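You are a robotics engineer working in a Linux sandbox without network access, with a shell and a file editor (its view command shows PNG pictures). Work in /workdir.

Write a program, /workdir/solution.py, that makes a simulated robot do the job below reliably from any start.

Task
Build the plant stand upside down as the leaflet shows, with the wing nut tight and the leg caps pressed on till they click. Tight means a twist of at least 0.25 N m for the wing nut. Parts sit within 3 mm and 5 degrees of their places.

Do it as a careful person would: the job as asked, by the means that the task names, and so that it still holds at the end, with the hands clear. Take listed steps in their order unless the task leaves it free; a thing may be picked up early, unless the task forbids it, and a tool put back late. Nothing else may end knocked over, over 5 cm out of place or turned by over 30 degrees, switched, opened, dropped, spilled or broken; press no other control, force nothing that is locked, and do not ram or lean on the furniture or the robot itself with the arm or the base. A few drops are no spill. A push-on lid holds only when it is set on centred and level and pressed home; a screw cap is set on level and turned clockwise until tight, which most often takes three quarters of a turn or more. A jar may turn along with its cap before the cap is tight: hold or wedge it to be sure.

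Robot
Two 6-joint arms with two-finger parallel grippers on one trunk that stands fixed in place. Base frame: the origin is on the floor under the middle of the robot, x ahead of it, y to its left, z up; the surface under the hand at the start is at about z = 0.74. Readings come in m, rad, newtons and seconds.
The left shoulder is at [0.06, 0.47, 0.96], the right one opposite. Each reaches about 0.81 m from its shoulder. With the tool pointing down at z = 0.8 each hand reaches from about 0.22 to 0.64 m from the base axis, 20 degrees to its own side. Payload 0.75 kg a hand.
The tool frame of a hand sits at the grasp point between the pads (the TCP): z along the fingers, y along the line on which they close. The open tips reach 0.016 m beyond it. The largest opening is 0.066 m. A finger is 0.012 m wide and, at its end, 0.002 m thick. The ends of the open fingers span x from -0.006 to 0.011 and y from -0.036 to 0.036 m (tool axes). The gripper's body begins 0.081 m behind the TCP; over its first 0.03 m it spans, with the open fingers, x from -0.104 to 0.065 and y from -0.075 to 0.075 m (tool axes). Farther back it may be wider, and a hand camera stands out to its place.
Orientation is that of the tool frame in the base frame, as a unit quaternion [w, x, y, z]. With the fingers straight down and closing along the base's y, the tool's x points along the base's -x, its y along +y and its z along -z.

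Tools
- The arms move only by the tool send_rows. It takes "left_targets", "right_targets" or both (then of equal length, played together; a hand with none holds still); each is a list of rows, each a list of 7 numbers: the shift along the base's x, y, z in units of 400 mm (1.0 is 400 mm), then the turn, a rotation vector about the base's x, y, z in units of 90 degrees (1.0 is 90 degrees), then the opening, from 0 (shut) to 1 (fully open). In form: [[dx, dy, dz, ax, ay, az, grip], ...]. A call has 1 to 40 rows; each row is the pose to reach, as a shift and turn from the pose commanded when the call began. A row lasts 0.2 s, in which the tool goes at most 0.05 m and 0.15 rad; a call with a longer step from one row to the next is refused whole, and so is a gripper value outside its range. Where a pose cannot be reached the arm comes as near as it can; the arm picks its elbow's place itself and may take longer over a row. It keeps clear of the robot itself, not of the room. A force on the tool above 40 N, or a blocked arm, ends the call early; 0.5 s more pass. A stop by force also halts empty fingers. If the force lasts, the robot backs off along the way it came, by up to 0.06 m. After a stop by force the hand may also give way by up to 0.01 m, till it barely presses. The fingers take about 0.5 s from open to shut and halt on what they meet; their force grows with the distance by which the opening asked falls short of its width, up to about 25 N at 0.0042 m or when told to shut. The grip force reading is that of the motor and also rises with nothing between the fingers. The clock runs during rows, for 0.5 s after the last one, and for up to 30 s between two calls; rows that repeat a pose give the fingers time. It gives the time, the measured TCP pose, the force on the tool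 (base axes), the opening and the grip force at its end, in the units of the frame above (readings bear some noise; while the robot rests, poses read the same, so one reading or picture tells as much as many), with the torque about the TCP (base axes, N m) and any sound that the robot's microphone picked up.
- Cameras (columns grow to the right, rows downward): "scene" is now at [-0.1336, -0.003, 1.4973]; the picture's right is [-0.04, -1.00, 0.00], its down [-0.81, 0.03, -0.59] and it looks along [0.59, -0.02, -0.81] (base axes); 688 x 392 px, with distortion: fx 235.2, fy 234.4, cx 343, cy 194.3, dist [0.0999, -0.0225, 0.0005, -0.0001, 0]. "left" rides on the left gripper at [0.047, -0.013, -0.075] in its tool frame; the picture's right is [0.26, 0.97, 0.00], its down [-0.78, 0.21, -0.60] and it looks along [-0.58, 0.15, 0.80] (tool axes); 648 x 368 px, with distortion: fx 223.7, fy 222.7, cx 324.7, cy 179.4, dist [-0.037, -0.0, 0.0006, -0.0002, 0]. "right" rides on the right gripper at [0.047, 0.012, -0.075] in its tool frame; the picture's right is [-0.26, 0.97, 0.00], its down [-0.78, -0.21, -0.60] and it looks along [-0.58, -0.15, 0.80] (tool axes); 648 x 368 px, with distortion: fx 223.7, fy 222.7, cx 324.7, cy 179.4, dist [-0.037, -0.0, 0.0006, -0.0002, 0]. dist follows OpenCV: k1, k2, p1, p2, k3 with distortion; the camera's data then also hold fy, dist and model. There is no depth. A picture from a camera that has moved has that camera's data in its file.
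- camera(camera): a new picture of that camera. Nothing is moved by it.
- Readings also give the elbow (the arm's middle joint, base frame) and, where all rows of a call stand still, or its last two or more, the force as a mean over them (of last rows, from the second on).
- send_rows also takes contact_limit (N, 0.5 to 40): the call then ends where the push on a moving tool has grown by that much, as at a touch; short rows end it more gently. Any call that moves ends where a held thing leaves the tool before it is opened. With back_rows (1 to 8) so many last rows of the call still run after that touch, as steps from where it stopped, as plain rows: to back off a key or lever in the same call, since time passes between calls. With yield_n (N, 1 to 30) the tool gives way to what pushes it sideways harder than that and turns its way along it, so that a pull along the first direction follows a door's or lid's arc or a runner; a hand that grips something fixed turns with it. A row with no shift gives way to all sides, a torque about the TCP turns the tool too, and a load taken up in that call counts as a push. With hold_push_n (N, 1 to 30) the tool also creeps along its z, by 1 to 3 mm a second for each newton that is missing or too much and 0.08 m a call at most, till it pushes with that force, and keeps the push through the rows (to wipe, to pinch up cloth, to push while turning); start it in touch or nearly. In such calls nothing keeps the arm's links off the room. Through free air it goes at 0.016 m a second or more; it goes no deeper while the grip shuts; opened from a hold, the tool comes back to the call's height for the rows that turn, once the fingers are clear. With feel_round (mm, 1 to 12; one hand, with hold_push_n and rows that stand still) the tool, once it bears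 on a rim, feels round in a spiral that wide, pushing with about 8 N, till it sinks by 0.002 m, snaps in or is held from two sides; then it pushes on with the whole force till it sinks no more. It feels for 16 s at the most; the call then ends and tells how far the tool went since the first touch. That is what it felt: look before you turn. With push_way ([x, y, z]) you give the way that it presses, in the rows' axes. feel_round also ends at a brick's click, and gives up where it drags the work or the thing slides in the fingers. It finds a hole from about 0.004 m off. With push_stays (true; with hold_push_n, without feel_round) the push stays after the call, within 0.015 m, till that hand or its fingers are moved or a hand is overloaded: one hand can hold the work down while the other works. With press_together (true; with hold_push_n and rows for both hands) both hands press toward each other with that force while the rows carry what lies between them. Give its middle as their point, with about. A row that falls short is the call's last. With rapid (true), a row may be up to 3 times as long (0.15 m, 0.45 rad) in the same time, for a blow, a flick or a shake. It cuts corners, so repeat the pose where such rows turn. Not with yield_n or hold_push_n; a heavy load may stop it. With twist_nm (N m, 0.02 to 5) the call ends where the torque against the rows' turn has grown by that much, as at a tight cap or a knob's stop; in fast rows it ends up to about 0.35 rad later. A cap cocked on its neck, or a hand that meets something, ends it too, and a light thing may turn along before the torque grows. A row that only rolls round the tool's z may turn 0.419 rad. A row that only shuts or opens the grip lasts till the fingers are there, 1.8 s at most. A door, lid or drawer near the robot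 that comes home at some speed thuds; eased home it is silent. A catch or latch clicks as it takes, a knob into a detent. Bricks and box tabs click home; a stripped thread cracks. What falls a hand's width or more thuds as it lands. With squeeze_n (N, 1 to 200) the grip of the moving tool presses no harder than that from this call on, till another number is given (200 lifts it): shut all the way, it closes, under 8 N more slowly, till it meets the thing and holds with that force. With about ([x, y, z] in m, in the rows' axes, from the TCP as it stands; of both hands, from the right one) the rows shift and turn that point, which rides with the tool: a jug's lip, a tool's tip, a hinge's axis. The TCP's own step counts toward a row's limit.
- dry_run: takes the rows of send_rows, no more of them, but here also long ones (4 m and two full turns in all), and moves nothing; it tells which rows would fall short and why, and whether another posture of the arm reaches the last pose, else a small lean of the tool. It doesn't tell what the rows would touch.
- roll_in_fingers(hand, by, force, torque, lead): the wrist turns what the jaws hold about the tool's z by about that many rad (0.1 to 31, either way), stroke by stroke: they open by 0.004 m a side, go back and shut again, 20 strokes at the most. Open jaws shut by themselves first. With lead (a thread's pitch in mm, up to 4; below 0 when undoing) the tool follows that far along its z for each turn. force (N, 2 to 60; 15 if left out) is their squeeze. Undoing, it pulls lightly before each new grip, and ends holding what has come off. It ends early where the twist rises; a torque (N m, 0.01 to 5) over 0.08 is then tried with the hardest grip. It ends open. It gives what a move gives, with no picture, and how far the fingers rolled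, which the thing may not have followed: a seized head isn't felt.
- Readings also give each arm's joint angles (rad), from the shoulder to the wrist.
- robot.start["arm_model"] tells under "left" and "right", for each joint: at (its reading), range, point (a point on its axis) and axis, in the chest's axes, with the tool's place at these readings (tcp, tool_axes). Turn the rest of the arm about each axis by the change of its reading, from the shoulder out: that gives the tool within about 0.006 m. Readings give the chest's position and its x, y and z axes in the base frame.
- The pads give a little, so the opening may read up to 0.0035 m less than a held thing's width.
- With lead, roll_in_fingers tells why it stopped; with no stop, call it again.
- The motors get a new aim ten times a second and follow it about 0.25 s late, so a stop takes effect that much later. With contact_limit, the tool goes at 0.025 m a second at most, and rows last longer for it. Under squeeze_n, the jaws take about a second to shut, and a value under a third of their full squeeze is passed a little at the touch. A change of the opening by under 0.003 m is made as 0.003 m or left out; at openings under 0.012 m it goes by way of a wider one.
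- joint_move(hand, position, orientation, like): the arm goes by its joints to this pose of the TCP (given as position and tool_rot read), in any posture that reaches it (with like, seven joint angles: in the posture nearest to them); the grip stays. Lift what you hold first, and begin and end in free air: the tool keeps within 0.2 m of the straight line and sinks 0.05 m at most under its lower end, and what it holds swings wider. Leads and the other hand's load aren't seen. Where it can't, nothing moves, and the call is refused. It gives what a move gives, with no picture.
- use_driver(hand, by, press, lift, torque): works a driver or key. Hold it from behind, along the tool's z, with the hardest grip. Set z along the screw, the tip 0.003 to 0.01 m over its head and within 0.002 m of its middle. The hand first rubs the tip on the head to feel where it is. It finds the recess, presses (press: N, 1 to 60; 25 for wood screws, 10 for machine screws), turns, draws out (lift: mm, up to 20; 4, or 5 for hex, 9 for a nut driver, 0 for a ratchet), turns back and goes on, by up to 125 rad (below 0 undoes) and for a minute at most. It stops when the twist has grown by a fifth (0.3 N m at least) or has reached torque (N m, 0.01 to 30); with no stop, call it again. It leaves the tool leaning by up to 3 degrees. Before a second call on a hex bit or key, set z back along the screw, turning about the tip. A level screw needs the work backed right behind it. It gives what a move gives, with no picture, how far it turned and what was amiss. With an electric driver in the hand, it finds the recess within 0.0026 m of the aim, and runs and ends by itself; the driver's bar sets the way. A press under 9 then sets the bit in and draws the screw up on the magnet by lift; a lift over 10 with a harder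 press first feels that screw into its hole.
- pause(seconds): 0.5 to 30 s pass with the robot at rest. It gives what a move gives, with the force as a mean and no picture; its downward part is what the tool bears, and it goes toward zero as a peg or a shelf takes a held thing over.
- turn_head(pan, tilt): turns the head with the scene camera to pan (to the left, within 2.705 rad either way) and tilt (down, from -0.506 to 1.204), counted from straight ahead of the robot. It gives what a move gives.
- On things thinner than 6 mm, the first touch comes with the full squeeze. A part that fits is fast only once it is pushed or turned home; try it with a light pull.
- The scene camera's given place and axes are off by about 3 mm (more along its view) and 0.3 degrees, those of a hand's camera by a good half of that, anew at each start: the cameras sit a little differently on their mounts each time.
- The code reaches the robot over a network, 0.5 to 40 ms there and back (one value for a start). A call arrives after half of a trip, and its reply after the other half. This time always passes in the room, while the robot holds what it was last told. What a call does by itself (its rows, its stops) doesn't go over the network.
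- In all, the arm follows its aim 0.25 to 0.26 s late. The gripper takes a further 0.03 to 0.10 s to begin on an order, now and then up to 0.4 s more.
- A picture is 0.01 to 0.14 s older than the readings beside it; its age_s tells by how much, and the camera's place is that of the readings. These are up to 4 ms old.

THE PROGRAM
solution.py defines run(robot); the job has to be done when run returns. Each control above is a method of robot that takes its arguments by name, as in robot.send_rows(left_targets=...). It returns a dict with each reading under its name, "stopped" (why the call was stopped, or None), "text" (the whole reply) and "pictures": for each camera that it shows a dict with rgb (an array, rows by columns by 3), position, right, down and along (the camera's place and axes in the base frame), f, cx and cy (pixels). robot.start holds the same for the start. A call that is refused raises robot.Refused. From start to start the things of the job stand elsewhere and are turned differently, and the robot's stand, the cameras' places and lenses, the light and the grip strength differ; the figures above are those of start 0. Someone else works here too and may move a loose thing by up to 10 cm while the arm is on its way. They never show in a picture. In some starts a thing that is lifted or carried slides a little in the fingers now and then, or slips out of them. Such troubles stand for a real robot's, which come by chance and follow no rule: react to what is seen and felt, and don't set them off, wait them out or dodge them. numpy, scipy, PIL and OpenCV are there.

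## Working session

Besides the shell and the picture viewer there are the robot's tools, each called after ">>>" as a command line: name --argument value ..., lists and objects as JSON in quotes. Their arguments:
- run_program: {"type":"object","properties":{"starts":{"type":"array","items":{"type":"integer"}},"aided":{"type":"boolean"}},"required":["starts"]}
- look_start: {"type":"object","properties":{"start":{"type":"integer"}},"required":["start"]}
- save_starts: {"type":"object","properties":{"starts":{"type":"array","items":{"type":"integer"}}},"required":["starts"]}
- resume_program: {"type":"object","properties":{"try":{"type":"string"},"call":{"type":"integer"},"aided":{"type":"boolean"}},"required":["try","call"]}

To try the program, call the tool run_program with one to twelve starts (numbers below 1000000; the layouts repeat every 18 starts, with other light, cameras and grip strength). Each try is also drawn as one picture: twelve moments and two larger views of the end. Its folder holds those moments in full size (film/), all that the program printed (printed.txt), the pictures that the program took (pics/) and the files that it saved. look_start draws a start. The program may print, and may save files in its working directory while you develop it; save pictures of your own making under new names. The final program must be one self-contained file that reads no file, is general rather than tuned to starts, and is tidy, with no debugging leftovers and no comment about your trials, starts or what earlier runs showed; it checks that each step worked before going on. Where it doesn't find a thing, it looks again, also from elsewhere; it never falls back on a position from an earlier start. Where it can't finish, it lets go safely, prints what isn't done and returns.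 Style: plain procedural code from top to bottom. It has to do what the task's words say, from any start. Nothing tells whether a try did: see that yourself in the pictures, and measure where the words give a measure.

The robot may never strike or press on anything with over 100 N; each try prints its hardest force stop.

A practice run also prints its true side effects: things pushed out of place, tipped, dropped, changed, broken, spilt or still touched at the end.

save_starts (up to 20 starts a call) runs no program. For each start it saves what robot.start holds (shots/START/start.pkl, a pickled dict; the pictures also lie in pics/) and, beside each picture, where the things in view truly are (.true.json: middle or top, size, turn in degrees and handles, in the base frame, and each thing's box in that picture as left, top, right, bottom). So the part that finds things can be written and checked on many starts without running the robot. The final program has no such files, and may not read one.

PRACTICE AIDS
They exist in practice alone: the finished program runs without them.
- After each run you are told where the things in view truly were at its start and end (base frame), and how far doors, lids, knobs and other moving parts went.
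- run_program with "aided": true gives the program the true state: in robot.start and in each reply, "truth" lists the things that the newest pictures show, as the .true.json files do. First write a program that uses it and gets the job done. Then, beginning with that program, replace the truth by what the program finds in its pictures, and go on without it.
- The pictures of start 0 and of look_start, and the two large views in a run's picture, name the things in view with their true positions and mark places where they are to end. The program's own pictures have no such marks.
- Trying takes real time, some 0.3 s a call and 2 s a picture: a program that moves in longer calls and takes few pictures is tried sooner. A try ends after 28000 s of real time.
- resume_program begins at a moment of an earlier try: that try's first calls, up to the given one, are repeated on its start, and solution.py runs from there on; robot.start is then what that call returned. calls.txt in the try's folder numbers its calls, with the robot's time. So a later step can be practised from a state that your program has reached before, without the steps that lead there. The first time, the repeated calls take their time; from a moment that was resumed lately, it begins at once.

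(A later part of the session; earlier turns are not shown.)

>>> run_program --starts '[204,205,206,207,208,209,210,211,212,213,214,215]'

```text
start 204: the program ran to its end; ended at 1977 s after 764 calls; force stops 0; side effects: none; picture: runs/033_start204/film.png
truly, at the start (base frame, m): oak top middle [0.39, 0.008, 0.764], turned -90.0 degrees; short gold leg middle [0.279, 0.255, 0.8], turned -73.0 degrees; short gold leg middle [0.468, -0.33, 0.8], turned -94.0 degrees; short gold leg middle [0.31, -0.211, 0.8], turned 86.0 degrees; short gold leg middle [0.451, 0.251, 0.8], turned -6.0 degrees; clamp disc middle [0.246, 0.493, 0.748], turned 127.0 degrees; leg cap middle [0.267, -0.369, 0.75], turned 103.0 degrees; leg cap middle [0.218, 0.023, 0.75], turned -28.0 degrees; leg cap middle [0.457, -0.192, 0.75], turned 78.0 degrees; leg cap middle [0.403, -0.431, 0.75], turned -77.0 degrees; wing nut middle [0.395, 0.372, 0.753], turned 44.0 degrees
truly, at the end (base frame, m): oak top middle [0.344, 0.0, 0.764], turned -91.0 degrees; short gold leg middle [0.402, 0.056, 0.82], turned 179.0 degrees; short gold leg middle [0.286, -0.056, 0.82], turned -1.0 degrees; short gold leg middle [0.4, -0.058, 0.82], turned 89.0 degrees; short gold leg middle [0.288, 0.059, 0.82], turned -91.0 degrees; clamp disc middle [0.344, 0.001, 0.771], turned 116.0 degrees; leg cap middle [0.267, -0.369, 0.75], turned 103.0 degrees; leg cap middle [0.246, -0.095, 0.876], turned -91.0 degrees; leg cap middle [0.44, -0.099, 0.876], turned -91.0 degrees; wing nut middle [0.344, 0.0, 0.791], turned 139.0 degrees
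Stopped, because the cap is not to be seen. Not done: cap 3, cap 4.

start 205: the program ran to its end; ended at 1503 s after 788 calls; force stops 0; side effects: none; picture: runs/033_start205/film.png
truly, at the start (base frame, m): oak top middle [0.449, 0.046, 0.764], turned -35.0 degrees; short gold leg middle [0.322, 0.329, 0.8], turned -180.0 degrees; short gold leg middle [0.437, -0.227, 0.8], turned 112.0 degrees; short gold leg middle [0.595, -0.377, 0.8], turned -133.0 degrees; short gold leg middle [0.589, 0.457, 0.8], turned 48.0 degrees; clamp disc middle [0.368, 0.46, 0.748], turned 174.0 degrees; leg cap middle [0.532, -0.163, 0.75], turned 40.0 degrees; leg cap middle [0.632, -0.171, 0.75], turned 24.0 degrees; leg cap middle [0.289, -0.492, 0.75], turned -129.0 degrees; wing nut middle [0.489, 0.246, 0.753], turned -7.0 degrees
truly, at the end (base frame, m): oak top middle [0.349, 0.003, 0.764], turned -6.0 degrees; short gold leg middle [0.412, 0.053, 0.82], turned 174.0 degrees; short gold leg middle [0.4, -0.06, 0.82], turned 84.0 degrees; short gold leg middle [0.285, -0.048, 0.82], turned -6.0 degrees; short gold leg middle [0.298, 0.065, 0.82], turned -96.0 degrees; clamp disc middle [0.349, 0.002, 0.771], turned 123.0 degrees; leg cap middle [0.456, 0.088, 0.876], turned 84.0 degrees; leg cap middle [0.262, 0.109, 0.876], turned -6.0 degrees; leg cap middle [0.435, -0.103, 0.876], turned -6.0 degrees; leg cap middle [0.241, -0.084, 0.876], turned 84.0 degrees; wing nut middle [0.349, 0.003, 0.791], turned -127.0 degrees
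The stand is built.

start 206: the program ran to its end; ended at 1268 s after 628 calls; force stops 0; side effects: none; picture: runs/033_start206/film.png
truly, at the start (base frame, m): oak top middle [0.4, 0.032, 0.764], turned -86.0 degrees; short gold leg middle [0.37, 0.254, 0.8], turned 33.0 degrees; short gold leg middle [0.414, -0.216, 0.8], turned -101.0 degrees; short gold leg middle [0.572, -0.235, 0.8], turned 123.0 degrees; short gold leg middle [0.528, 0.258, 0.8], turned -126.0 degrees; clamp disc middle [0.377, 0.47, 0.748], turned -121.0 degrees; leg cap middle [0.301, -0.179, 0.75], turned 169.0 degrees; leg cap middle [0.328, -0.321, 0.75], turned -158.0 degrees; leg cap middle [0.423, -0.348, 0.75], turned 67.0 degrees; leg cap middle [0.302, -0.46, 0.75], turned -63.0 degrees; wing nut middle [0.509, 0.378, 0.753], turned -30.0 degrees
truly, at the end (base frame, m): oak top middle [0.359, -0.011, 0.764], turned -86.0 degrees; short gold leg middle [0.411, 0.05, 0.82], turned -176.0 degrees; short gold leg middle [0.42, -0.063, 0.82], turned 94.0 degrees; short gold leg middle [0.306, -0.071, 0.82], turned 4.0 degrees; short gold leg middle [0.298, 0.042, 0.82], turned -86.0 degrees; clamp disc middle [0.359, -0.011, 0.771], turned 175.0 degrees; leg cap middle [0.255, 0.079, 0.876], turned 94.0 degrees; leg cap middle [0.448, 0.093, 0.876], turned -176.0 degrees; leg cap middle [0.269, -0.114, 0.876], turned -176.0 degrees; leg cap middle [0.462, -0.1, 0.876], turned -86.0 degrees; wing nut middle [0.359, -0.011, 0.791], turned 140.0 degrees
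The stand is built.

start 207: the program ran to its end; ended at 1305 s after 684 calls; force stops 0; side effects: none; picture: runs/033_start207/film.png
truly, at the start (base frame, m): oak top middle [0.451, -0.098, 0.764], turned -94.0 degrees; short gold leg middle [0.328, 0.13, 0.8], turned -148.0 degrees; short gold leg middle [0.313, -0.325, 0.8], turned -144.0 degrees; short gold leg middle [0.518, -0.378, 0.8], turned 164.0 degrees; short gold leg middle [0.511, 0.128, 0.8], turned 11.0 degrees; clamp disc middle [0.337, 0.39, 0.748], turned -99.0 degrees; leg cap middle [0.399, -0.435, 0.75], turned 133.0 degrees; leg cap middle [0.46, -0.506, 0.75], turned 82.0 degrees; leg cap middle [0.417, -0.371, 0.75], turned -78.0 degrees; leg cap middle [0.28, -0.485, 0.75], turned -58.0 degrees; wing nut middle [0.516, 0.228, 0.753], turned 117.0 degrees; leaflet middle [0.721, -0.117, 0.873], turned -93.0 degrees
truly, at the end (base frame, m): oak top middle [0.358, 0.009, 0.764], turned -94.0 degrees; short gold leg middle [0.419, 0.061, 0.82], turned 176.0 degrees; short gold leg middle [0.41, -0.052, 0.82], turned 86.0 degrees; short gold leg middle [0.297, -0.044, 0.82], turned -4.0 degrees; short gold leg middle [0.305, 0.07, 0.82], turned -94.0 degrees; clamp disc middle [0.358, 0.009, 0.771], turned -147.0 degrees; leg cap middle [0.462, 0.098, 0.876], turned -95.0 degrees; leg cap middle [0.254, -0.081, 0.876], turned 176.0 degrees; leg cap middle [0.268, 0.113, 0.876], turned -95.0 degrees; leg cap middle [0.447, -0.095, 0.876], turned -4.0 degrees; wing nut middle [0.358, 0.009, 0.791], turned -21.0 degrees; stop pin middle [0.27, 0.89, 0.77], turned -90.0 degrees; stop pin middle [0.32, 0.89, 0.77], turned -90.0 degrees; stop pin middle [0.37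, 0.89, 0.77], turned -90.0 degrees; pin holder middle [0.32, 0.915, 0.751], turned -90.0 degrees; stop pin middle [0.27, 0.94, 0.77], turned -90.0 degrees
The stand is built.

start 208: the program ran to its end; ended at 1371 s after 709 calls; force stops 0; side effects: none; picture: runs/033_start208/film.png
truly, at the start (base frame, m): oak top middle [0.474, -0.06, 0.764], turned 77.0 degrees; short gold leg middle [0.39, 0.202, 0.8], turned -91.0 degrees; short gold leg middle [0.429, -0.307, 0.8], turned 20.0 degrees; short gold leg middle [0.689, -0.444, 0.8], turned -111.0 degrees; short gold leg middle [0.688, 0.243, 0.8], turned -127.0 degrees; clamp disc middle [0.518, 0.368, 0.748], turned -136.0 degrees; leg cap middle [0.559, -0.284, 0.75], turned 70.0 degrees; leg cap middle [0.503, -0.483, 0.75], turned 176.0 degrees; leg cap middle [0.619, -0.249, 0.75], turned 94.0 degrees; leg cap middle [0.369, -0.44, 0.75], turned -63.0 degrees; wing nut middle [0.545, 0.256, 0.753], turned -111.0 degrees
truly, at the end (base frame, m): oak top middle [0.394, 0.041, 0.764], turned 79.0 degrees; short gold leg middle [0.462, 0.087, 0.82], turned 169.0 degrees; short gold leg middle [0.439, -0.025, 0.82], turned 79.0 degrees; short gold leg middle [0.327, -0.004, 0.82], turned -11.0 degrees; short gold leg middle [0.349, 0.109, 0.82], turned -101.0 degrees; clamp disc middle [0.394, 0.041, 0.771], turned -170.0 degrees; leg cap middle [0.317, 0.155, 0.876], turned 168.0 degrees; leg cap middle [0.28, -0.035, 0.876], turned -101.0 degrees; leg cap middle [0.508, 0.118, 0.876], turned 79.0 degrees; leg cap middle [0.471, -0.072, 0.876], turned -11.0 degrees; wing nut middle [0.394, 0.041, 0.791], turned 157.0 degrees; stop pin middle [0.37, 0.89, 0.77],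 turned -90.0 degrees; stop pin middle [0.42, 0.89, 0.77], turned -90.0 degrees; stop pin middle [0.47, 0.89, 0.77], turned -90.0 degrees; stop pin middle [0.37, 0.94, 0.77], turned -90.0 degrees; pin holder middle [0.42, 0.915, 0.751], turned -90.0 degrees
The stand is built.

start 209: the program ran to its end; ended at 1241 s after 597 calls; force stops 0; side effects: none; picture: runs/033_start209/film.png
truly, at the start (base frame, m): oak top middle [0.479, -0.01, 0.764], turned -91.0 degrees; short gold leg middle [0.362, 0.199, 0.8], turned 156.0 degrees; short gold leg middle [0.394, -0.225, 0.8], turned -24.0 degrees; short gold leg middle [0.36, -0.536, 0.8], turned 121.0 degrees; short gold leg middle [0.508, 0.251, 0.8], turned -171.0 degrees; clamp disc middle [0.42, 0.442, 0.748], turned -140.0 degrees; leg cap middle [0.612, -0.435, 0.75], turned 177.0 degrees; leg cap middle [0.644, -0.245, 0.75], turned 8.0 degrees; leg cap middle [0.399, -0.431, 0.75], turned -63.0 degrees; leg cap middle [0.296, -0.398, 0.75], turned 114.0 degrees; wing nut middle [0.627, 0.336, 0.753], turned -31.0 degrees; leaflet middle [0.75, 0.003, 0.873], turned -85.0 degrees
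truly, at the end (base frame, m): oak top middle [0.348, -0.001, 0.764], turned -91.0 degrees; short gold leg middle [0.406, 0.056, 0.82], turned 179.0 degrees; short gold leg middle [0.291, -0.058, 0.82], turned -1.0 degrees; short gold leg middle [0.405, -0.058, 0.82], turned 90.0 degrees; short gold leg middle [0.292, 0.056, 0.82], turned -91.0 degrees; clamp disc middle [0.349, 0.0, 0.771], turned 152.0 degrees; leg cap middle [0.251, -0.097, 0.876], turned -91.0 degrees; leg cap middle [0.252, 0.097, 0.876], turned 0.0 degrees; leg cap middle [0.445, -0.098, 0.876], turned -90.0 degrees; leg cap middle [0.446, 0.096, 0.876], turned 179.0 degrees; wing nut middle [0.348, -0.001, 0.791], turned 154.0 degrees; stop pin middle [0.32, 0.94, 0.77], turned -90.0 degrees; stop pin middle [0.37, 0.94, 0.77], turned -90.0 degrees; stop pin middle [0.42, 0.94, 0.77], turned -90.0 degrees
The stand is built.

start 210: the program ran to its end; ended at 1302 s after 647 calls; force stops 0; side effects: none; picture: runs/033_start210/film.png
truly, at the start (base frame, m): oak top middle [0.537, 0.084, 0.764], turned -100.0 degrees; short gold leg middle [0.388, 0.396, 0.8], turned -109.0 degrees; short gold leg middle [0.408, -0.193, 0.8], turned 125.0 degrees; short gold leg middle [0.677, -0.224, 0.8], turned 171.0 degrees; short gold leg middle [0.618, 0.3, 0.8], turned -76.0 degrees; clamp disc middle [0.464, 0.568, 0.748], turned -85.0 degrees; leg cap middle [0.476, -0.374, 0.75], turned 114.0 degrees; leg cap middle [0.453, -0.423, 0.75], turned 95.0 degrees; leg cap middle [0.511, -0.247, 0.75], turned -79.0 degrees; leg cap middle [0.511, -0.291, 0.75], turned -74.0 degrees; wing nut middle [0.618, 0.428, 0.753], turned 71.0 degrees
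truly, at the end (base frame, m): oak top middle [0.396, 0.04, 0.764], turned -101.0 degrees; short gold leg middle [0.463, 0.085, 0.82], turned 169.0 degrees; short gold leg middle [0.442, -0.026, 0.82], turned 80.0 degrees; short gold leg middle [0.33, -0.005, 0.82], turned -10.0 degrees; short gold leg middle [0.351, 0.106, 0.82], turned -101.0 degrees; clamp disc middle [0.397, 0.039, 0.771], turned -161.0 degrees; leg cap middle [0.284, -0.038, 0.876], turned 169.0 degrees; leg cap middle [0.475, -0.073, 0.876], turned -100.0 degrees; leg cap middle [0.51, 0.117, 0.876], turned 79.0 degrees; leg cap middle [0.319, 0.152, 0.876], turned -11.0 degrees; wing nut middle [0.396, 0.04, 0.791], turned 133.0 degrees
The stand is built.

start 211: the program ran to its end; ended at 1174 s after 598 calls; force stops 0; side effects: none; picture: runs/033_start211/film.png
truly, at the start (base frame, m): oak top middle [0.42, 0.034, 0.764], turned -99.0 degrees; short gold leg middle [0.351, 0.256, 0.8], turned 3.0 degrees; short gold leg middle [0.323, -0.213, 0.8], turned -148.0 degrees; short gold leg middle [0.52, -0.265, 0.8], turned 1.0 degrees; short gold leg middle [0.508, 0.306, 0.8], turned 2.0 degrees; clamp disc middle [0.433, 0.454, 0.748], turned 172.0 degrees; leg cap middle [0.418, -0.284, 0.75], turned 84.0 degrees; leg cap middle [0.441, -0.357, 0.75], turned 120.0 degrees; leg cap middle [0.344, -0.375, 0.75], turned -123.0 degrees; leg cap middle [0.284, -0.436, 0.75], turned 7.0 degrees; wing nut middle [0.656, 0.329, 0.753], turned 149.0 degrees
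truly, at the end (base frame, m): oak top middle [0.375, 0.026, 0.764], turned -99.0 degrees; short gold leg middle [0.439, 0.074, 0.82], turned 171.0 degrees; short gold leg middle [0.422, -0.039, 0.82], turned 81.0 degrees; short gold leg middle [0.309, -0.022, 0.82], turned -9.0 degrees; short gold leg middle [0.328, 0.092, 0.82], turned -99.0 degrees; clamp disc middle [0.375, 0.025, 0.771], turned 111.0 degrees; leg cap middle [0.485, 0.107, 0.876], turned 171.0 degrees; leg cap middle [0.263, -0.055, 0.876], turned 171.0 degrees; leg cap middle [0.294, 0.137, 0.876], turned 171.0 degrees; leg cap middle [0.455, -0.085, 0.876], turned 81.0 degrees; wing nut middle [0.375, 0.026, 0.791], turned -35.0 degrees
The stand is built.

start 212: the program ran to its end; ended at 1278 s after 670 calls; force stops 0; side effects: none; picture: runs/033_start212/film.png
truly, at the start (base frame, m): oak top middle [0.496, -0.085, 0.764], turned -2.0 degrees; short gold leg middle [0.33, 0.131, 0.8], turned -110.0 degrees; short gold leg middle [0.347, -0.418, 0.8], turned 106.0 degrees; short gold leg middle [0.569, -0.315, 0.8], turned -20.0 degrees; short gold leg middle [0.541, 0.238, 0.8], turned -171.0 degrees; clamp disc middle [0.331, 0.385, 0.748], turned 58.0 degrees; leg cap middle [0.55, -0.43, 0.75], turned -140.0 degrees; leg cap middle [0.322, -0.186, 0.75], turned -52.0 degrees; leg cap middle [0.457, -0.458, 0.75], turned 22.0 degrees; leg cap middle [0.458, -0.358, 0.75], turned 64.0 degrees; wing nut middle [0.332, 0.246, 0.753], turned 72.0 degrees
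truly, at the end (base frame, m): oak top middle [0.359, 0.011, 0.764], turned -8.0 degrees; short gold leg middle [0.424, 0.059, 0.82], turned 172.0 degrees; short gold leg middle [0.408, -0.054, 0.82], turned 82.0 degrees; short gold leg middle [0.295, -0.037, 0.82], turned -8.0 degrees; short gold leg middle [0.311, 0.075, 0.82], turned -98.0 degrees; clamp disc middle [0.359, 0.011, 0.771], turned 22.0 degrees; leg cap middle [0.25, -0.071, 0.876], turned -98.0 degrees; leg cap middle [0.277, 0.121, 0.876], turned -98.0 degrees; leg cap middle [0.442, -0.099, 0.876], turned 82.0 degrees; leg cap middle [0.469, 0.093, 0.876], turned 172.0 degrees; wing nut middle [0.359, 0.011, 0.791], turned -37.0 degrees; stop pin middle [0.32, 0.94, 0.77], turned -90.0 degrees; stop pin middle [0.37, 0.94, 0.77], turned -90.0 degrees; stop pin middle [0.42, 0.94, 0.77], turned -90.0 degrees
The stand is built.

start 213: the program ran to its end; ended at 1391 s after 704 calls; force stops 0; side effects: none; picture: runs/033_start213/film.png
truly, at the start (base frame, m): oak top middle [0.462, 0.034, 0.764], turned -85.0 degrees; short gold leg middle [0.378, 0.299, 0.8], turned 146.0 degrees; short gold leg middle [0.443, -0.236, 0.8], turned 147.0 degrees; short gold leg middle [0.602, -0.216, 0.8], turned 98.0 degrees; short gold leg middle [0.561, 0.241, 0.8], turned 167.0 degrees; clamp disc middle [0.462, 0.5, 0.748], turned 120.0 degrees; leg cap middle [0.452, -0.394, 0.75], turned 121.0 degrees; leg cap middle [0.331, -0.129, 0.75], turned -9.0 degrees; leg cap middle [0.556, -0.435, 0.75], turned 70.0 degrees; leg cap middle [0.553, -0.131, 0.75], turned -3.0 degrees; wing nut middle [0.626, 0.351, 0.753], turned -12.0 degrees
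truly, at the end (base frame, m): oak top middle [0.378, 0.0, 0.764], turned -83.0 degrees; short gold leg middle [0.426, 0.065, 0.82], turned -172.0 degrees; short gold leg middle [0.441, -0.049, 0.82], turned 98.0 degrees; short gold leg middle [0.329, -0.064, 0.82], turned 7.0 degrees; short gold leg middle [0.314, 0.049, 0.82], turned -82.0 degrees; clamp disc middle [0.378, 0.0, 0.771], turned 60.0 degrees; leg cap middle [0.486, -0.083, 0.876], turned 7.0 degrees; leg cap middle [0.46, 0.11, 0.876], turned -172.0 degrees; leg cap middle [0.295, -0.108, 0.876], turned -172.0 degrees; leg cap middle [0.269, 0.084, 0.876], turned -172.0 degrees; wing nut middle [0.378, 0.0, 0.791], turned -125.0 degrees
The stand is built.

start 214: the program ran to its end; ended at 1278 s after 669 calls; force stops 0; side effects: none; picture: runs/033_start214/film.png
truly, at the start (base frame, m): oak top middle [0.381, 0.033, 0.764], turned -87.0 degrees; short gold leg middle [0.596, 0.369, 0.8], turned -86.0 degrees; short gold leg middle [0.559, -0.314, 0.8], turned 86.0 degrees; short gold leg middle [0.554, -0.198, 0.8], turned 1.0 degrees; short gold leg middle [0.444, 0.284, 0.8], turned -76.0 degrees; clamp disc middle [0.396, 0.437, 0.748], turned 14.0 degrees; leg cap middle [0.364, -0.472, 0.75], turned -112.0 degrees; leg cap middle [0.458, -0.348, 0.75], turned -23.0 degrees; leg cap middle [0.266, -0.195, 0.75], turned 168.0 degrees; leg cap middle [0.599, -0.409, 0.75], turned -5.0 degrees; wing nut middle [0.305, 0.295, 0.753], turned 48.0 degrees; leaflet middle [0.739, 0.077, 0.873], turned -85.0 degrees
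truly, at the end (base frame, m): oak top middle [0.353, -0.017, 0.764], turned -88.0 degrees; short gold leg middle [0.294, 0.037, 0.82], turned -88.0 degrees; short gold leg middle [0.298, -0.077, 0.82], turned 2.0 degrees; short gold leg middle [0.412, -0.072, 0.82], turned 92.0 degrees; short gold leg middle [0.408, 0.042, 0.82], turned -178.0 degrees; clamp disc middle [0.353, -0.017, 0.771], turned -50.0 degrees; leg cap middle [0.453, -0.111, 0.876], turned -88.0 degrees; leg cap middle [0.446, 0.084, 0.876], turned 3.0 degrees; leg cap middle [0.253, 0.076, 0.876], turned -178.0 degrees; leg cap middle [0.259, -0.118, 0.876], turned 91.0 degrees; wing nut middle [0.353, -0.017, 0.791], turned 136.0 degrees
The stand is built.

start 215: the program ran to its end; ended at 1445 s after 714 calls; force stops 0; side effects: none; picture: runs/033_start215/film.png
truly, at the start (base frame, m): oak top middle [0.407, -0.125, 0.764], turned -79.0 degrees; short gold leg middle [0.399, 0.099, 0.8], turned 27.0 degrees; short gold leg middle [0.577, -0.495, 0.8], turned -3.0 degrees; short gold leg middle [0.387, -0.551, 0.8], turned 147.0 degrees; short gold leg middle [0.552, 0.126, 0.8], turned 122.0 degrees; clamp disc middle [0.431, 0.308, 0.748], turned -135.0 degrees; leg cap middle [0.257, -0.493, 0.75], turned 14.0 degrees; leg cap middle [0.38, -0.341, 0.75], turned 153.0 degrees; leg cap middle [0.412, -0.398, 0.75], turned -52.0 degrees; leg cap middle [0.591, -0.237, 0.75], turned -17.0 degrees; wing nut middle [0.663, 0.243, 0.753], turned -9.0 degrees
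truly, at the end (base frame, m): oak top middle [0.344, -0.012, 0.764], turned -79.0 degrees; short gold leg middle [0.39, 0.055, 0.82], turned -169.0 degrees; short gold leg middle [0.298, -0.078, 0.82], turned 11.0 degrees; short gold leg middle [0.41, -0.058, 0.82], turned 101.0 degrees; short gold leg middle [0.277, 0.034, 0.82], turned -80.0 degrees; clamp disc middle [0.344, -0.011, 0.771], turned -169.0 degrees; leg cap middle [0.457, -0.09, 0.876], turned -80.0 degrees; leg cap middle [0.422, 0.101, 0.876], turned -170.0 degrees; leg cap middle [0.266, -0.125, 0.876], turned 10.0 degrees; leg cap middle [0.23, 0.066, 0.876], turned 10.0 degrees; wing nut middle [0.344, -0.012, 0.791], turned 155.0 degrees; stop pin middle [0.32, 0.84, 0.77], turned -90.0 degrees; stop pin middle [0.37, 0.84, 0.77], turned -90.0 degrees; stop pin middle [0.42, 0.84, 0.77], turned -90.0 degrees; stop pin middle [0.32, 0.89, 0.77], turned -90.0 degrees; pin holder middle [0.37, 0.865, 0.751], turned -90.0 degrees
The stand is built.
```

View /workdir/runs/033_start204/film.png

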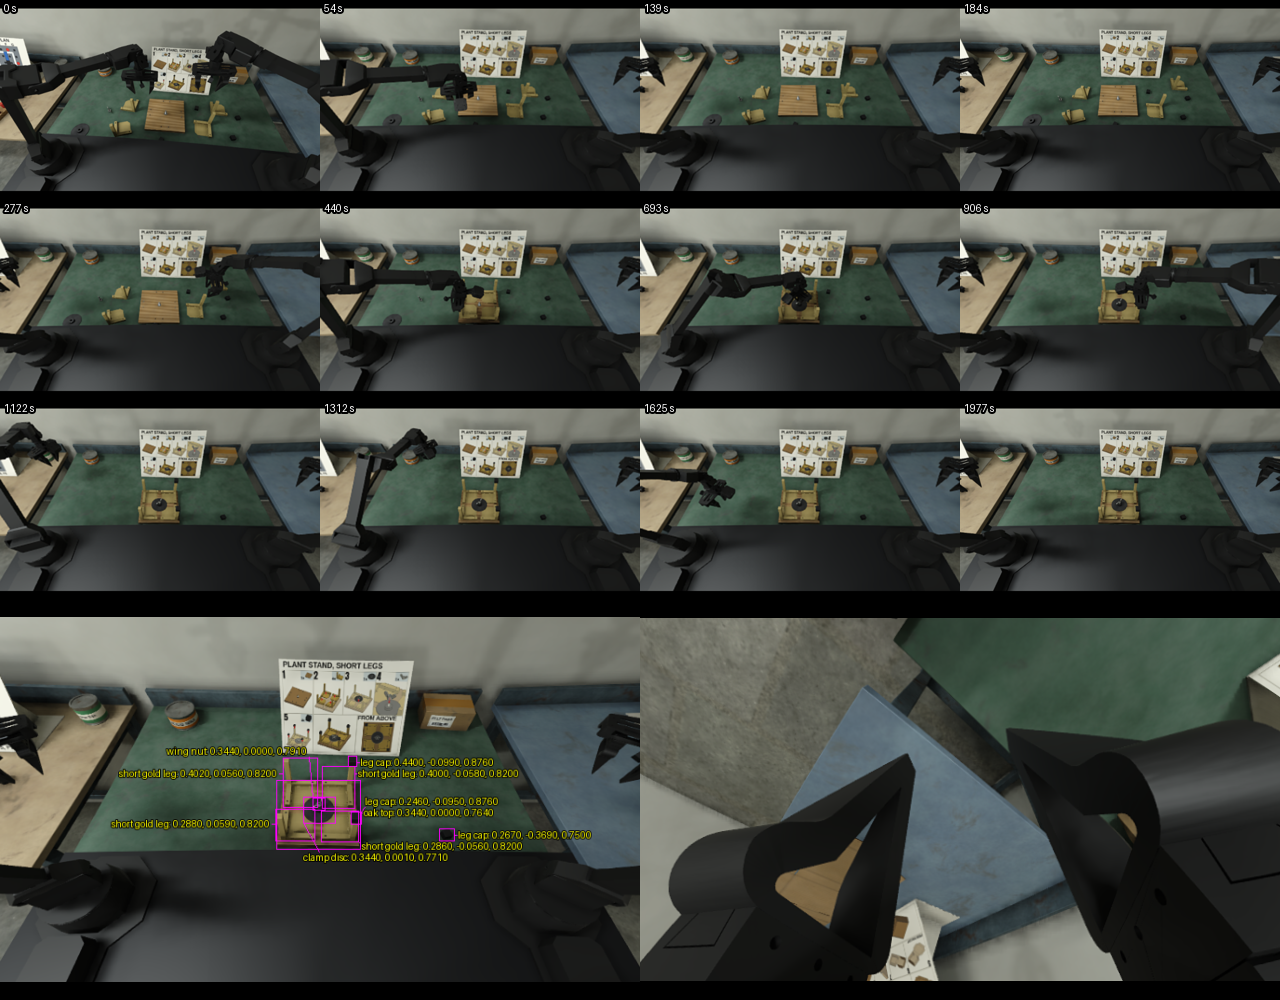

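```bash
cd /workdir && ls runs/033_start204 && cat runs/033_start204/printed.txt | head -30 && ls runs/033_start204/pics | wc -l && sed -n 1030,1400p solution.py
```

```text
calls.txt
film
film.png
pics
printed.txt
solution.py
Stopped, because the cap is not to be seen. Not done: cap 3, cap 4.
450
def colours(view):
    """Each pixel as green, grey or warm, judged against the table's own tint."""
    if "colours" not in view:
        light = np.log(cv2.GaussianBlur(view["image"], (0, 0), 0.7) + 6)
        tint = light[..., [0, 2]] - light[..., 1:2]
        pixels, shown = ground_pixels(view, 0)
        table = tint[pixels][shown & (GROUND[..., 0] < 0.8) & (tint[pixels].max(2) < -0.06)]
        tint -= np.median(table, 0) if len(table) > 100 else (-0.2, -0.22)
        view["colours"] = np.linalg.norm(tint[:, :, None] - TINTS, axis=3).argmin(2)
    return view["colours"]


def silhouettes(view, things):
    """The pixels that these things cover."""
    back = inverse(view["pose"])
    corners = [apply(back @ thing["pose"], box_corners(np.add(box, (-0.003, 0.003) * 3)))
               for thing in things if thing["pose"] is not None for box in thing["model"]["boxes"]]
    return cv2.dilate(outline_mask(view, [box for box in corners if box[:, 2].min() > 0.02]), np.ones((3, 3), np.uint8)) > 0


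def find_table(job, view):
    """The outline of the green table top, which the things on it may cut into pieces.
    Its front edge is straight; what juts out there is floor."""
    pixels, shown = ground_pixels(view, 0)
    green = cv2.morphologyEx((shown & (colours(view)[pixels] == GREEN)).astype(np.uint8), cv2.MORPH_OPEN, np.ones((9, 9), np.uint8))
    _, labels, stats, _ = cv2.connectedComponentsWithStats(green)
    areas = stats[:, cv2.CC_STAT_AREA]
    table = (labels > 0) & (areas[labels] > 0.15 * areas[1:].max())
    table[:int(np.percentile(table.argmax(0)[table.any(0)], 40))] = False
    job["table"] = prism(cv2.convexHull(GROUND[table][:, :2].astype(np.float32))[:, 0], 0, 1)[:-2]


def inside_table(job, points):
    """How far points lie within the table's outline."""
    return (job["table"][:, 3] - points[..., :2] @ job["table"][:, :2].T).min(-1)


def find_fixtures(job, view):
    """The white leaflet and what else stands at the back, as stepped boxes that lean back like the leaflet."""
    pixels, shown = ground_pixels(view, 0)
    colour, light, within = colours(view)[pixels], view["image"][pixels].mean(2), shown & (inside_table(job, GROUND) > 0.02)
    white = (colour == GREY) & (light > 1.5 * np.median(light[within & (colour == GREEN)])) & within
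    white = cv2.morphologyEx(white.astype(np.uint8), cv2.MORPH_CLOSE, np.ones((11, 11), np.uint8))
    at_back = within & (colour != GREEN) & (GROUND[..., 0] > 0.74)
    other = cv2.morphologyEx(white | at_back, cv2.MORPH_OPEN, np.ones((13, 7), np.uint8))
    for outline in cv2.findContours(other, cv2.RETR_EXTERNAL, cv2.CHAIN_APPROX_SIMPLE)[0]:
        cv2.fillConvexPoly(other, cv2.convexHull(outline), 1)
    job["fixtures"] = []
    for column in range(0, GROUND.shape[1] - 10, 10):
        cells = GROUND[:, column:column + 10][other[:, column:column + 10] > 0]
        if len(cells):
            front, left, right = cells[:, 0].min(), cells[:, 1].min() - 0.01, cells[:, 1].max() + 0.01
            steps = [(front + 0.018 * k, 1.1, left, right, TABLE, TABLE + 0.068 * (k + 1)) for k in range(4)]
            job["fixtures"].append((steps, np.eye(4)))


def support_height(job, point):
    top = job["top"]["pose"]
    on_top = top is not None and np.abs(place_of(inverse(top), point)[:2]).max() < TOP_HALF
    return TABLE + TOP_THICK * on_top


def patches(job, view, kind):
    """The middles of the patches that have this kind's colour and size and belong to nothing known.
    To a grey thing, the top and the plates of the legs on it are just ground."""
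    colour, size, height = PATCHES[kind]
    ground = 0.004 if colour == GREY else -1
    stand = dict(job["top"], model=dict(boxes=[box for box in job["top"]["model"]["boxes"] if box[5] > ground]))
    pixels, shown = ground_pixels(view, height)
    within = np.maximum(inside_table(job, GROUND), inside_table(job, GROUND + (0.1, 0, 0))) > 0.01
    cover = ((colours(view) == colour) & ~silhouettes(view, [stand] + job["things"][1:]))[pixels] & shown
    cells = int(size / CELL) | 1
    score = cv2.GaussianBlur(cv2.blur(cover.astype(np.float32), (cells, cells)), (0, 0), cells / 5)
    if size > 0.04:
        score -= 0.7 * cv2.blur(cover.astype(np.float32), (3 * cells, 3 * cells))
    else:
        score -= 1.4 * cv2.blur((cover | ~shown).astype(np.float32), (17, 17))
    score *= within & (GROUND[..., 0] < 0.76)
    found = []
    while len(found) < 8 and score.max() > 0.2:
        point = GROUND.reshape(-1, 3)[score.argmax()] + UP * height
        score[np.linalg.norm(GROUND - point, axis=2) < max(size, 0.026)] = 0
        eye = view["pose"][:3, 3]
        raised = point + (eye - point) * TOP_THICK / (eye - point)[2]
        if clearance(job["fixtures"] + [TRUNK], point[None, None])[0] > 0:
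            found.append(raised if support_height(job, raised) > TABLE else point)
    return found


def lowest_of(thing, pose):
    return apply(pose, thing["model"]["edges"][:, :3])[:, 2].min()


def fit_patch(job, view, thing, point):
    """The best fit to a patch. A thing that has fallen can lie in several ways, and lean on something too."""
    model, kind = thing["model"], thing["kind"]
    floor = TABLE + TOP_THICK if kind == "top" else support_height(job, point)
    fits = []
    for rest in RESTS[kind] if thing["dropped"] else RESTS[kind][:1]:
        pose = shifted(rest, np.r_[(point - place_of(rest, model["middle"]))[:2], floor])
        span, turn = 0.03 if kind in ("top", "leg") else 0.014, np.pi if tilt_of(rest) > 0.01 else model["period"] / 2
        for slack in (1, 5) if thing["dropped"] else (1,):
            fit = search_near(job, view, thing, pose, span, turn, slack)
            fits.append((merit(fit) * (1 if slack == 1 else 0.85 * (lowest_of(thing, fit["pose"]) > floor - 0.003)), fit))
    return max(fits, key=lambda entry: entry[0])[1]


def at_height(thing, pose, height, eye):
    """A pose slid along the line of sight from the eye till it has this height."""
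    ray = place_of(pose, thing["model"]["middle"]) - eye
    return shifted(pose, ray * (height - pose[2, 3]) / ray[2])


def at_rest(job, thing, pose, eye=None):
    """A fitted pose, set exactly on its support if it nearly is."""
    floor = TABLE + TOP_THICK if thing["kind"] == "top" else support_height(job, place_of(pose, thing["model"]["middle"]))
    if thing["kind"] == "top" or (tilt_of(pose) < 0.05 and pose[2, 3] < floor + 0.007):
        return levelled(pose if eye is None else at_height(thing, pose, floor, eye), floor)
    gap = lowest_of(thing, pose) - floor
    if gap > 0.004:
        return pose
    return shifted(pose, -UP * gap) if eye is None else at_height(thing, pose, pose[2, 3] - gap, eye)


def stands_out(job, view, thing, pose):
    """Whether a leg is gold all over, or a grey thing lies on the table, with its green all round, or on the stand."""
    inner = outline_mask(view, [apply(inverse(view["pose"]) @ pose, box_corners(box)) for box in thing["model"]["boxes"]])
    if PATCHES[thing["kind"]][0] == WARM:
        return thing["kind"] == "top" or (colours(view)[(inner > 0) & ~view["blind"]] == WARM).mean() > 0.8
    ring = cv2.dilate(inner, np.ones((13, 13), np.uint8)) > cv2.dilate(inner, np.ones((5, 5), np.uint8))
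    lowest, colour = lowest_of(thing, pose), colours(view)[ring & ~view["blind"]]
    if support_height(job, place_of(pose, thing["model"]["middle"])) > TABLE:
        return lowest < TABLE + TOP_THICK + 0.025 and (colour != GREY).sum() > 0.45 * ring.sum()
    return lowest < TABLE + 0.01 and (colour != GREY).sum() > 0.7 * ring.sum() and (colour == GREEN).sum() > 0.4 * ring.sum()


def missing(job, kinds):
    return [thing for thing in job["things"] if thing["kind"] in kinds and thing["pose"] is None]


def recognise(job, view, thing, point):
    """The pose of a thing at a patch, or None if the patch is something else. The nut's hub looks much like a cap."""
    fit, kind = fit_patch(job, view, thing, point), thing["kind"]
    pose = at_rest(job, thing, fit["pose"], view["pose"][:3, 3])
    if not convincing(fit) or not stands_out(job, view, thing, pose):
        return None
    far_off = thing["seen before"] and np.linalg.norm(pose[:3, 3] - thing["last place"]) > 0.15
    if kind == "top" and (fit["share"] < 0.7 or far_off):
        return None
    if clearance(obstacles(job, missing(job, [kind])), place_of(pose, thing["model"]["middle"])[None, None])[0] < 0:
        return None
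    if kind == "cap" and fit_patch(job, view, dict(kind="nut", model=MODELS["nut"], dropped=False), point)["share"] > fit["share"]:
        return None
    return pose


def find_things(job, view, kinds, farthest=np.inf):
    """Look in one picture for the things of these kinds whose places are not known.
    Gives the small patches that it cannot make out."""
    doubts = []
    for kind in kinds:
        points = patches(job, view, kind) if missing(job, [kind]) else []
        while points and missing(job, [kind]):
            point = points.pop(0)
            if np.linalg.norm(point - view["pose"][:3, 3]) > farthest:
                continue
            thing = min(missing(job, [kind]), key=lambda thing: np.linalg.norm(thing["last place"] - point))
            thing["pose"] = recognise(job, view, thing, point)
            if thing["pose"] is not None:
                points = [new for new in patches(job, view, kind) if any(np.linalg.norm(new - old) < 0.03 for old in points)]
            elif kind in SMALL:
                doubts.append(point)
    return doubts


def well_seen(job, view, places):
    """Which places the picture shows from near by and with a margin all round."""
    points = apply(inverse(view["pose"]), (places[:, None] + round_edge(0, 0, 0.01, 0.022, 4)[:, :3]).reshape(-1, 3))
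    seen = in_sight(view, points, neighbours(job, view, None)) & (np.linalg.norm(points, axis=1) < 0.42)
    return seen.reshape(-1, 4).all(1)


def look_toward(job, arm, target, distance, places, worth):
    """Take a picture toward the target, from where it shows most of the places that are worth seeing.
    While a leg may stand anywhere, the hand keeps above its height."""
    lowest = TABLE + (0.06 if all(leg["seen before"] for leg in missing(job, ["leg"])) else POST_HEIGHT + 0.05)
    poses = np.concatenate([viewpoints(job, arm, target, distance + more, lowest) for more in (0, 0.06)])
    if len(poses) == 0:
        return None
    rays = target - place_of(poses, arm["mount"][:3, 3])
    slant = np.hypot(rays[:, 0], rays[:, 1]) / -rays[:, 2]
    effort = np.abs(backward(arm["hand"], poses) - true_joints(arm)) @ (0.3, 0.3, 0.3, 0.1, 0.1, 0.05)
    poses = poses[np.argsort(effort + slant + job["chance"].random(len(poses)))[:20]]
    lens = dict(arm["lens"], blind=finger_mask(arm["lens"], arm["mount"], arm["opening"]))
    travel(job, arm, max(poses, key=lambda pose: worth @ well_seen(job, dict(lens, pose=pose @ arm["mount"]), places)))
    return hand_view(job, arm)


def nearer_arm(job, place):
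    return job["left" if place[1] > 0 else "right"]


def find_missing(job, kinds):
    """Find the things of these kinds: round where they were last, then farther and farther off.
    Every other look is a close one at a small patch that could not be made out."""
    places = GROUND[::6, ::6].reshape(-1, 3)
    places = places[(np.maximum(inside_table(job, places), inside_table(job, places + (0.04, 0, 0))) > 0) & (places[:, 0] < 0.74)]
    places = places[clearance(job["fixtures"] + [TRUNK], places[:, None]) > 0.01]
    places[:, 2], unseen = [support_height(job, place) for place in places], np.ones(len(places))
    doubts, checked = [], []
    for look in range(24):
        if look == 2 and missing(job, set(kinds) & set(LARGE)):
            find_things(job, scene_view(job), LARGE)
        if not missing(job, kinds):
            return
        thing = missing(job, kinds)[0]
        known = checked + [other["pose"][:3, 3] for other in job["things"] if other["kind"] in SMALL and other["pose"] is not None]
        doubts = [doubt for doubt in doubts if all(np.linalg.norm(doubt - place) > 0.03 for place in known)]
        if look % 2 and doubts and thing["kind"] in SMALL:
            target = min(doubts, key=lambda doubt: np.linalg.norm(doubt - thing["last place"]))
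            view = look_toward(job, nearer_arm(job, target), target, 0.17, target[None], np.ones(1))
            checked.append(target)
        else:
            spread, distance = (0.08, 0.2) if thing["seen before"] else (0.6, 0.28)
            worth = unseen / (1 + (np.linalg.norm(places - thing["last place"], axis=1) / spread) ** 2) ** 2
            close = np.linalg.norm(places[:, None] - places, axis=2) < spread / 5 + 0.02
            target = places[(close @ worth * np.sqrt(unseen)).argmax()]
            view = look_toward(job, nearer_arm(job, target), target, distance, places, worth)
        unseen[np.linalg.norm(places - target, axis=1) < 0.05] *= 0.5
        if view:
            watch(job, view, 0)
            doubts += find_things(job, view, LARGE + SMALL, 0.45)
            unseen[well_seen(job, view, places)] *= 0.15
    if missing(job, kinds):
        raise Setback("the %s is not to be seen" % missing(job, kinds)[0]["kind"])


def lose(thing):
    """Forget a thing's pose. Till a big thing is found again, the arms keep off all that is round its last place."""
    place = np.r_[place_of(thing["pose"], thing["model"]["middle"])[:2], TABLE]
    half, height = np.max(thing["model"]["boxes"], 0)[[1, 5]] + (0.05, thing["pose"][2, 3] - TABLE)
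    zone = [([centred_box(half, half, -0.1, min(height, 0.15))], upright(*place))] if thing["kind"] in ("top", "leg") else []
    thing.update({"last place": place, "seen before": True, "pose": None, "zone": zone})


def fit_again(job, view, thing, model=None):
    """The best fit near a thing's known pose. A cap's bevel makes it seem larger, smaller or more tilted than it is."""
    pose, eye, middle = thing["pose"], view["pose"][:3, 3], thing["model"]["middle"]
    fit = fit_resting(job, view, thing, pose, model=model)
    if thing["kind"] == "cap":
        lower = [at_height(thing, pose, pose[2, 3] - less, eye) for less in (0.003, 0.007)]
        fit = max([fit] + [fit_resting(job, view, thing, trial, 2) for trial in lower], key=merit)
    if fit["share"] < 0.8:
        fit = max([fit] + [fit_resting(job, view, thing, shifted(fit["pose"], shift), model=model)
                           for shift in 0.003 * np.vstack([np.eye(3), -np.eye(3)])], key=merit)
    if fit["share"] < 0.75:
        fit = max(fit, search_near(job, view, thing, pose, 0.02, 0.3), key=merit)
    if thing["kind"] == "cap":
        axes = fit["pose"][:3, :3] if thing["dropped"] else about(2, yaw_of(fit["pose"] @ inverse(pose))) @ pose[:3, :3]
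        seen = frame(axes, place_of(fit["pose"], middle) - axes @ middle)
        fit["pose"] = at_height(thing, seen, np.clip(seen[2, 3], pose[2, 3] - 0.001, pose[2, 3] + 0.003), eye)
    return fit


def see_again(job, view, thing, model=None):
    """The pose of a known thing as this picture shows it. If it has moved, the plan is void."""
    fit = fit_again(job, view, thing, model)
    if fit["share"] > 0.75 and fit["count"] < 25:
        raise Setback("too little of the %s is in sight" % thing["kind"])
    dim_cap = thing["kind"] == "cap" and fit["share"] > 0.5 and bare_share(job, view, thing, fit["pose"]) < 0.1
    if not convincing(fit) and not dim_cap:
        lose(thing)
        find_things(job, view, [thing["kind"]])
        raise Setback("the %s is not where it was" % thing["kind"])
    thing["pose"] = at_rest(job, thing, fit["pose"])
    return fit["pose"]


def bare_share(job, view, thing, pose):
    """How much of the place where a thing should be shows the bare table."""
    rings = dict(top=(0.1, 0), leg=(0.024, 0.003), disc=(0.028, 0.003), cap=(0.005, CAP_HEIGHT), nut=(0.002, 0.008))
    radius, height = rings[thing["kind"]]
    points = apply(inverse(view["pose"]) @ pose, round_edge(*thing["model"]["middle"][:2], height, radius, 16)[:, :3])
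    pixels = project(view, points[in_sight(view, points, neighbours(job, view, thing))]).astype(int)
    return (colours(view)[pixels[:, 1], pixels[:, 0]] == GREEN).sum() / max(12, len(pixels))


def watch(job, view, farthest=0.3):
    """Notice if someone has moved a loose thing, and touch up the poses of legs that are near.
    Small things are judged from near by only."""
    for thing in job["things"]:
        if thing["pose"] is None or any(job[hand]["load"] is thing for hand in HANDS) or tilt_of(thing["pose"]) > 0.1:
            continue
        distance = np.linalg.norm(thing["pose"][:3, 3] - view["pose"][:3, 3])
        if (distance < farthest or thing["kind"] in LARGE) and bare_share(job, view, thing, thing["pose"]) > 0.35:
            fit = fit_again(job, view, thing)
            if fit["share"] < 0.55 and bare_share(job, view, thing, fit["pose"]) > 0.3:
                lose(thing)
                find_things(job, view, [thing["kind"]])
                raise Setback("the %s has been moved" % thing["kind"])
        if thing["kind"] == "leg" and distance < 0.25:
            fit = fit_again(job, view, thing)
            if fit["share"] > 0.8 and fit["count"] > 80:
                thing["pose"] = at_rest(job, thing, fit["pose"])


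# ---------------------------------------------------------------- choosing grasps
# A grasp is a tool pose in the frame of a thing. Costs are infinite for what cannot be done.

def grasp_set(yaws, pitches, height, depth, across=0.003):
    """The pads meet on the thing's axis at this height, and the tips reach that much farther."""
    yaw, pitch = (grid.ravel() for grid in np.meshgrid(yaws, pitches))
    axes = pointing_down(yaw, pitch)
    return frame(axes, np.outer(height + 0.0015 * np.abs(np.sin(pitch)), UP) - axes @ (across, 0, TIP[2] - depth))


PITCHES = np.arange(-7, 8) * 0.15
GRASPS = dict(top=grasp_set(ALL_ROUND, PITCHES, 0.017, 0.007), leg=grasp_set(QUARTERS, PITCHES, 0.105, 0.008),
              disc=grasp_set(ALL_ROUND, PITCHES, 0.0105, 0.004), cap=grasp_set(QUARTERS, PITCHES, 0.0125, 0.004),
              nut=grasp_set((0, np.pi), PITCHES, 0.0072, 0.0035))
DRAGGING_GRASPS = np.concatenate([grasp_set(QUARTERS, PITCHES, 0.055, 0.007),
                                  shifted(grasp_set(QUARTERS[::2], PITCHES, 0.0115, 0.004), (0.072, 0, 0)),
                                  shifted(grasp_set(QUARTERS[1::2], PITCHES, 0.0115, 0.004), (0, 0.072, 0))])
FISHING_GRASPS = grasp_set(ALL_ROUND, PITCHES, 0.0, 0.004)
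SCREWING_GRASPS = grasp_set((0, np.pi), [0], 0.0068, 0.0035, 0.0005)
WIDTH = dict(top=0.0098, leg=0.016, disc=0.029, nut=0.0195, cap=0.023)
MASS = dict(top=0.0, leg=0.63, disc=0.06, nut=0.02, cap=0.01)
BALANCE = dict(leg=(0.02, 0.02, 0.03))
TIPPING_HEIGHT = dict(nut=0.0165, cap=CAP_HEIGHT / 2)
FINGER_ROOM, HOVER = 0.022, 0.045


def backed(poses, distance):
    return shifted(poses, -distance * poses[..., :3, 2])


def burden_of(kind, grasps):
    return MASS[kind], place_of(inverse(grasps), BALANCE.get(kind, (0, 0, 0)))


def too_heavy(arm, kind, poses, grasps):
    """For tool poses with their grasps, whether the shoulder could not raise the thing there."""
    mass, centres = burden_of(kind, grasps)
    if mass < 0.3:
        return np.zeros(poses.shape[:-2], bool)
    return overloaded(arm["hand"], backward(arm["hand"], poses), (mass * 1.05, centres[..., None, :]))


def hand_costs(arm, blocks, poses, width):
    """What it costs to have the open hand at these poses, and to come and go along the fingers."""
    costs = np.full(len(poses), np.inf)
    able = reachable(arm, poses, 0.03) & reachable(arm, backed(poses, HOVER), 0.01)
    if able.any():
        poses, points = poses[able], gripper_points(min(FULL_OPENING, width + FINGER_ROOM))
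        gap = np.min([clearance(blocks, apply(backed(poses, back), points)) for back in (0, HOVER / 2, HOVER)], 0)
        floor = apply(poses, points)[..., 2].min(1) - TABLE
        joints = backward(arm["hand"], poses) - arm["offsets"]
        cramp = np.maximum(0, 0.15 - np.minimum(joints - JOINT_LOW, JOINT_HIGH - joints)).sum(1)
        lean = np.arccos(np.clip(-poses[:, 2, 2], -1, 1))
        cost = 60 * np.maximum(0, 0.015 - gap) + 3 * cramp + 0.7 * lean + 0.05 * np.abs(joints[:, 5])
        for bump in arm["bumps"]:
            cost += 3 * (np.linalg.norm(poses[:, :3] - bump[:3], axis=1) @ (0.08, 0.08, 0.08, 1) < 0.07)
        costs[able] = np.where((gap > 0.002) & (floor > 0.0012), cost, np.inf)
    return costs


def pick_costs(job, arm, thing, grasps, blocks=None, lifting=True):
    poses = thing["pose"] @ grasps
    costs = hand_costs(arm, blocks or obstacles(job), poses, grip_width(thing["kind"], grasps))
    return np.where(lifting & too_heavy(arm, thing["kind"], poses, grasps), np.inf, costs)
```

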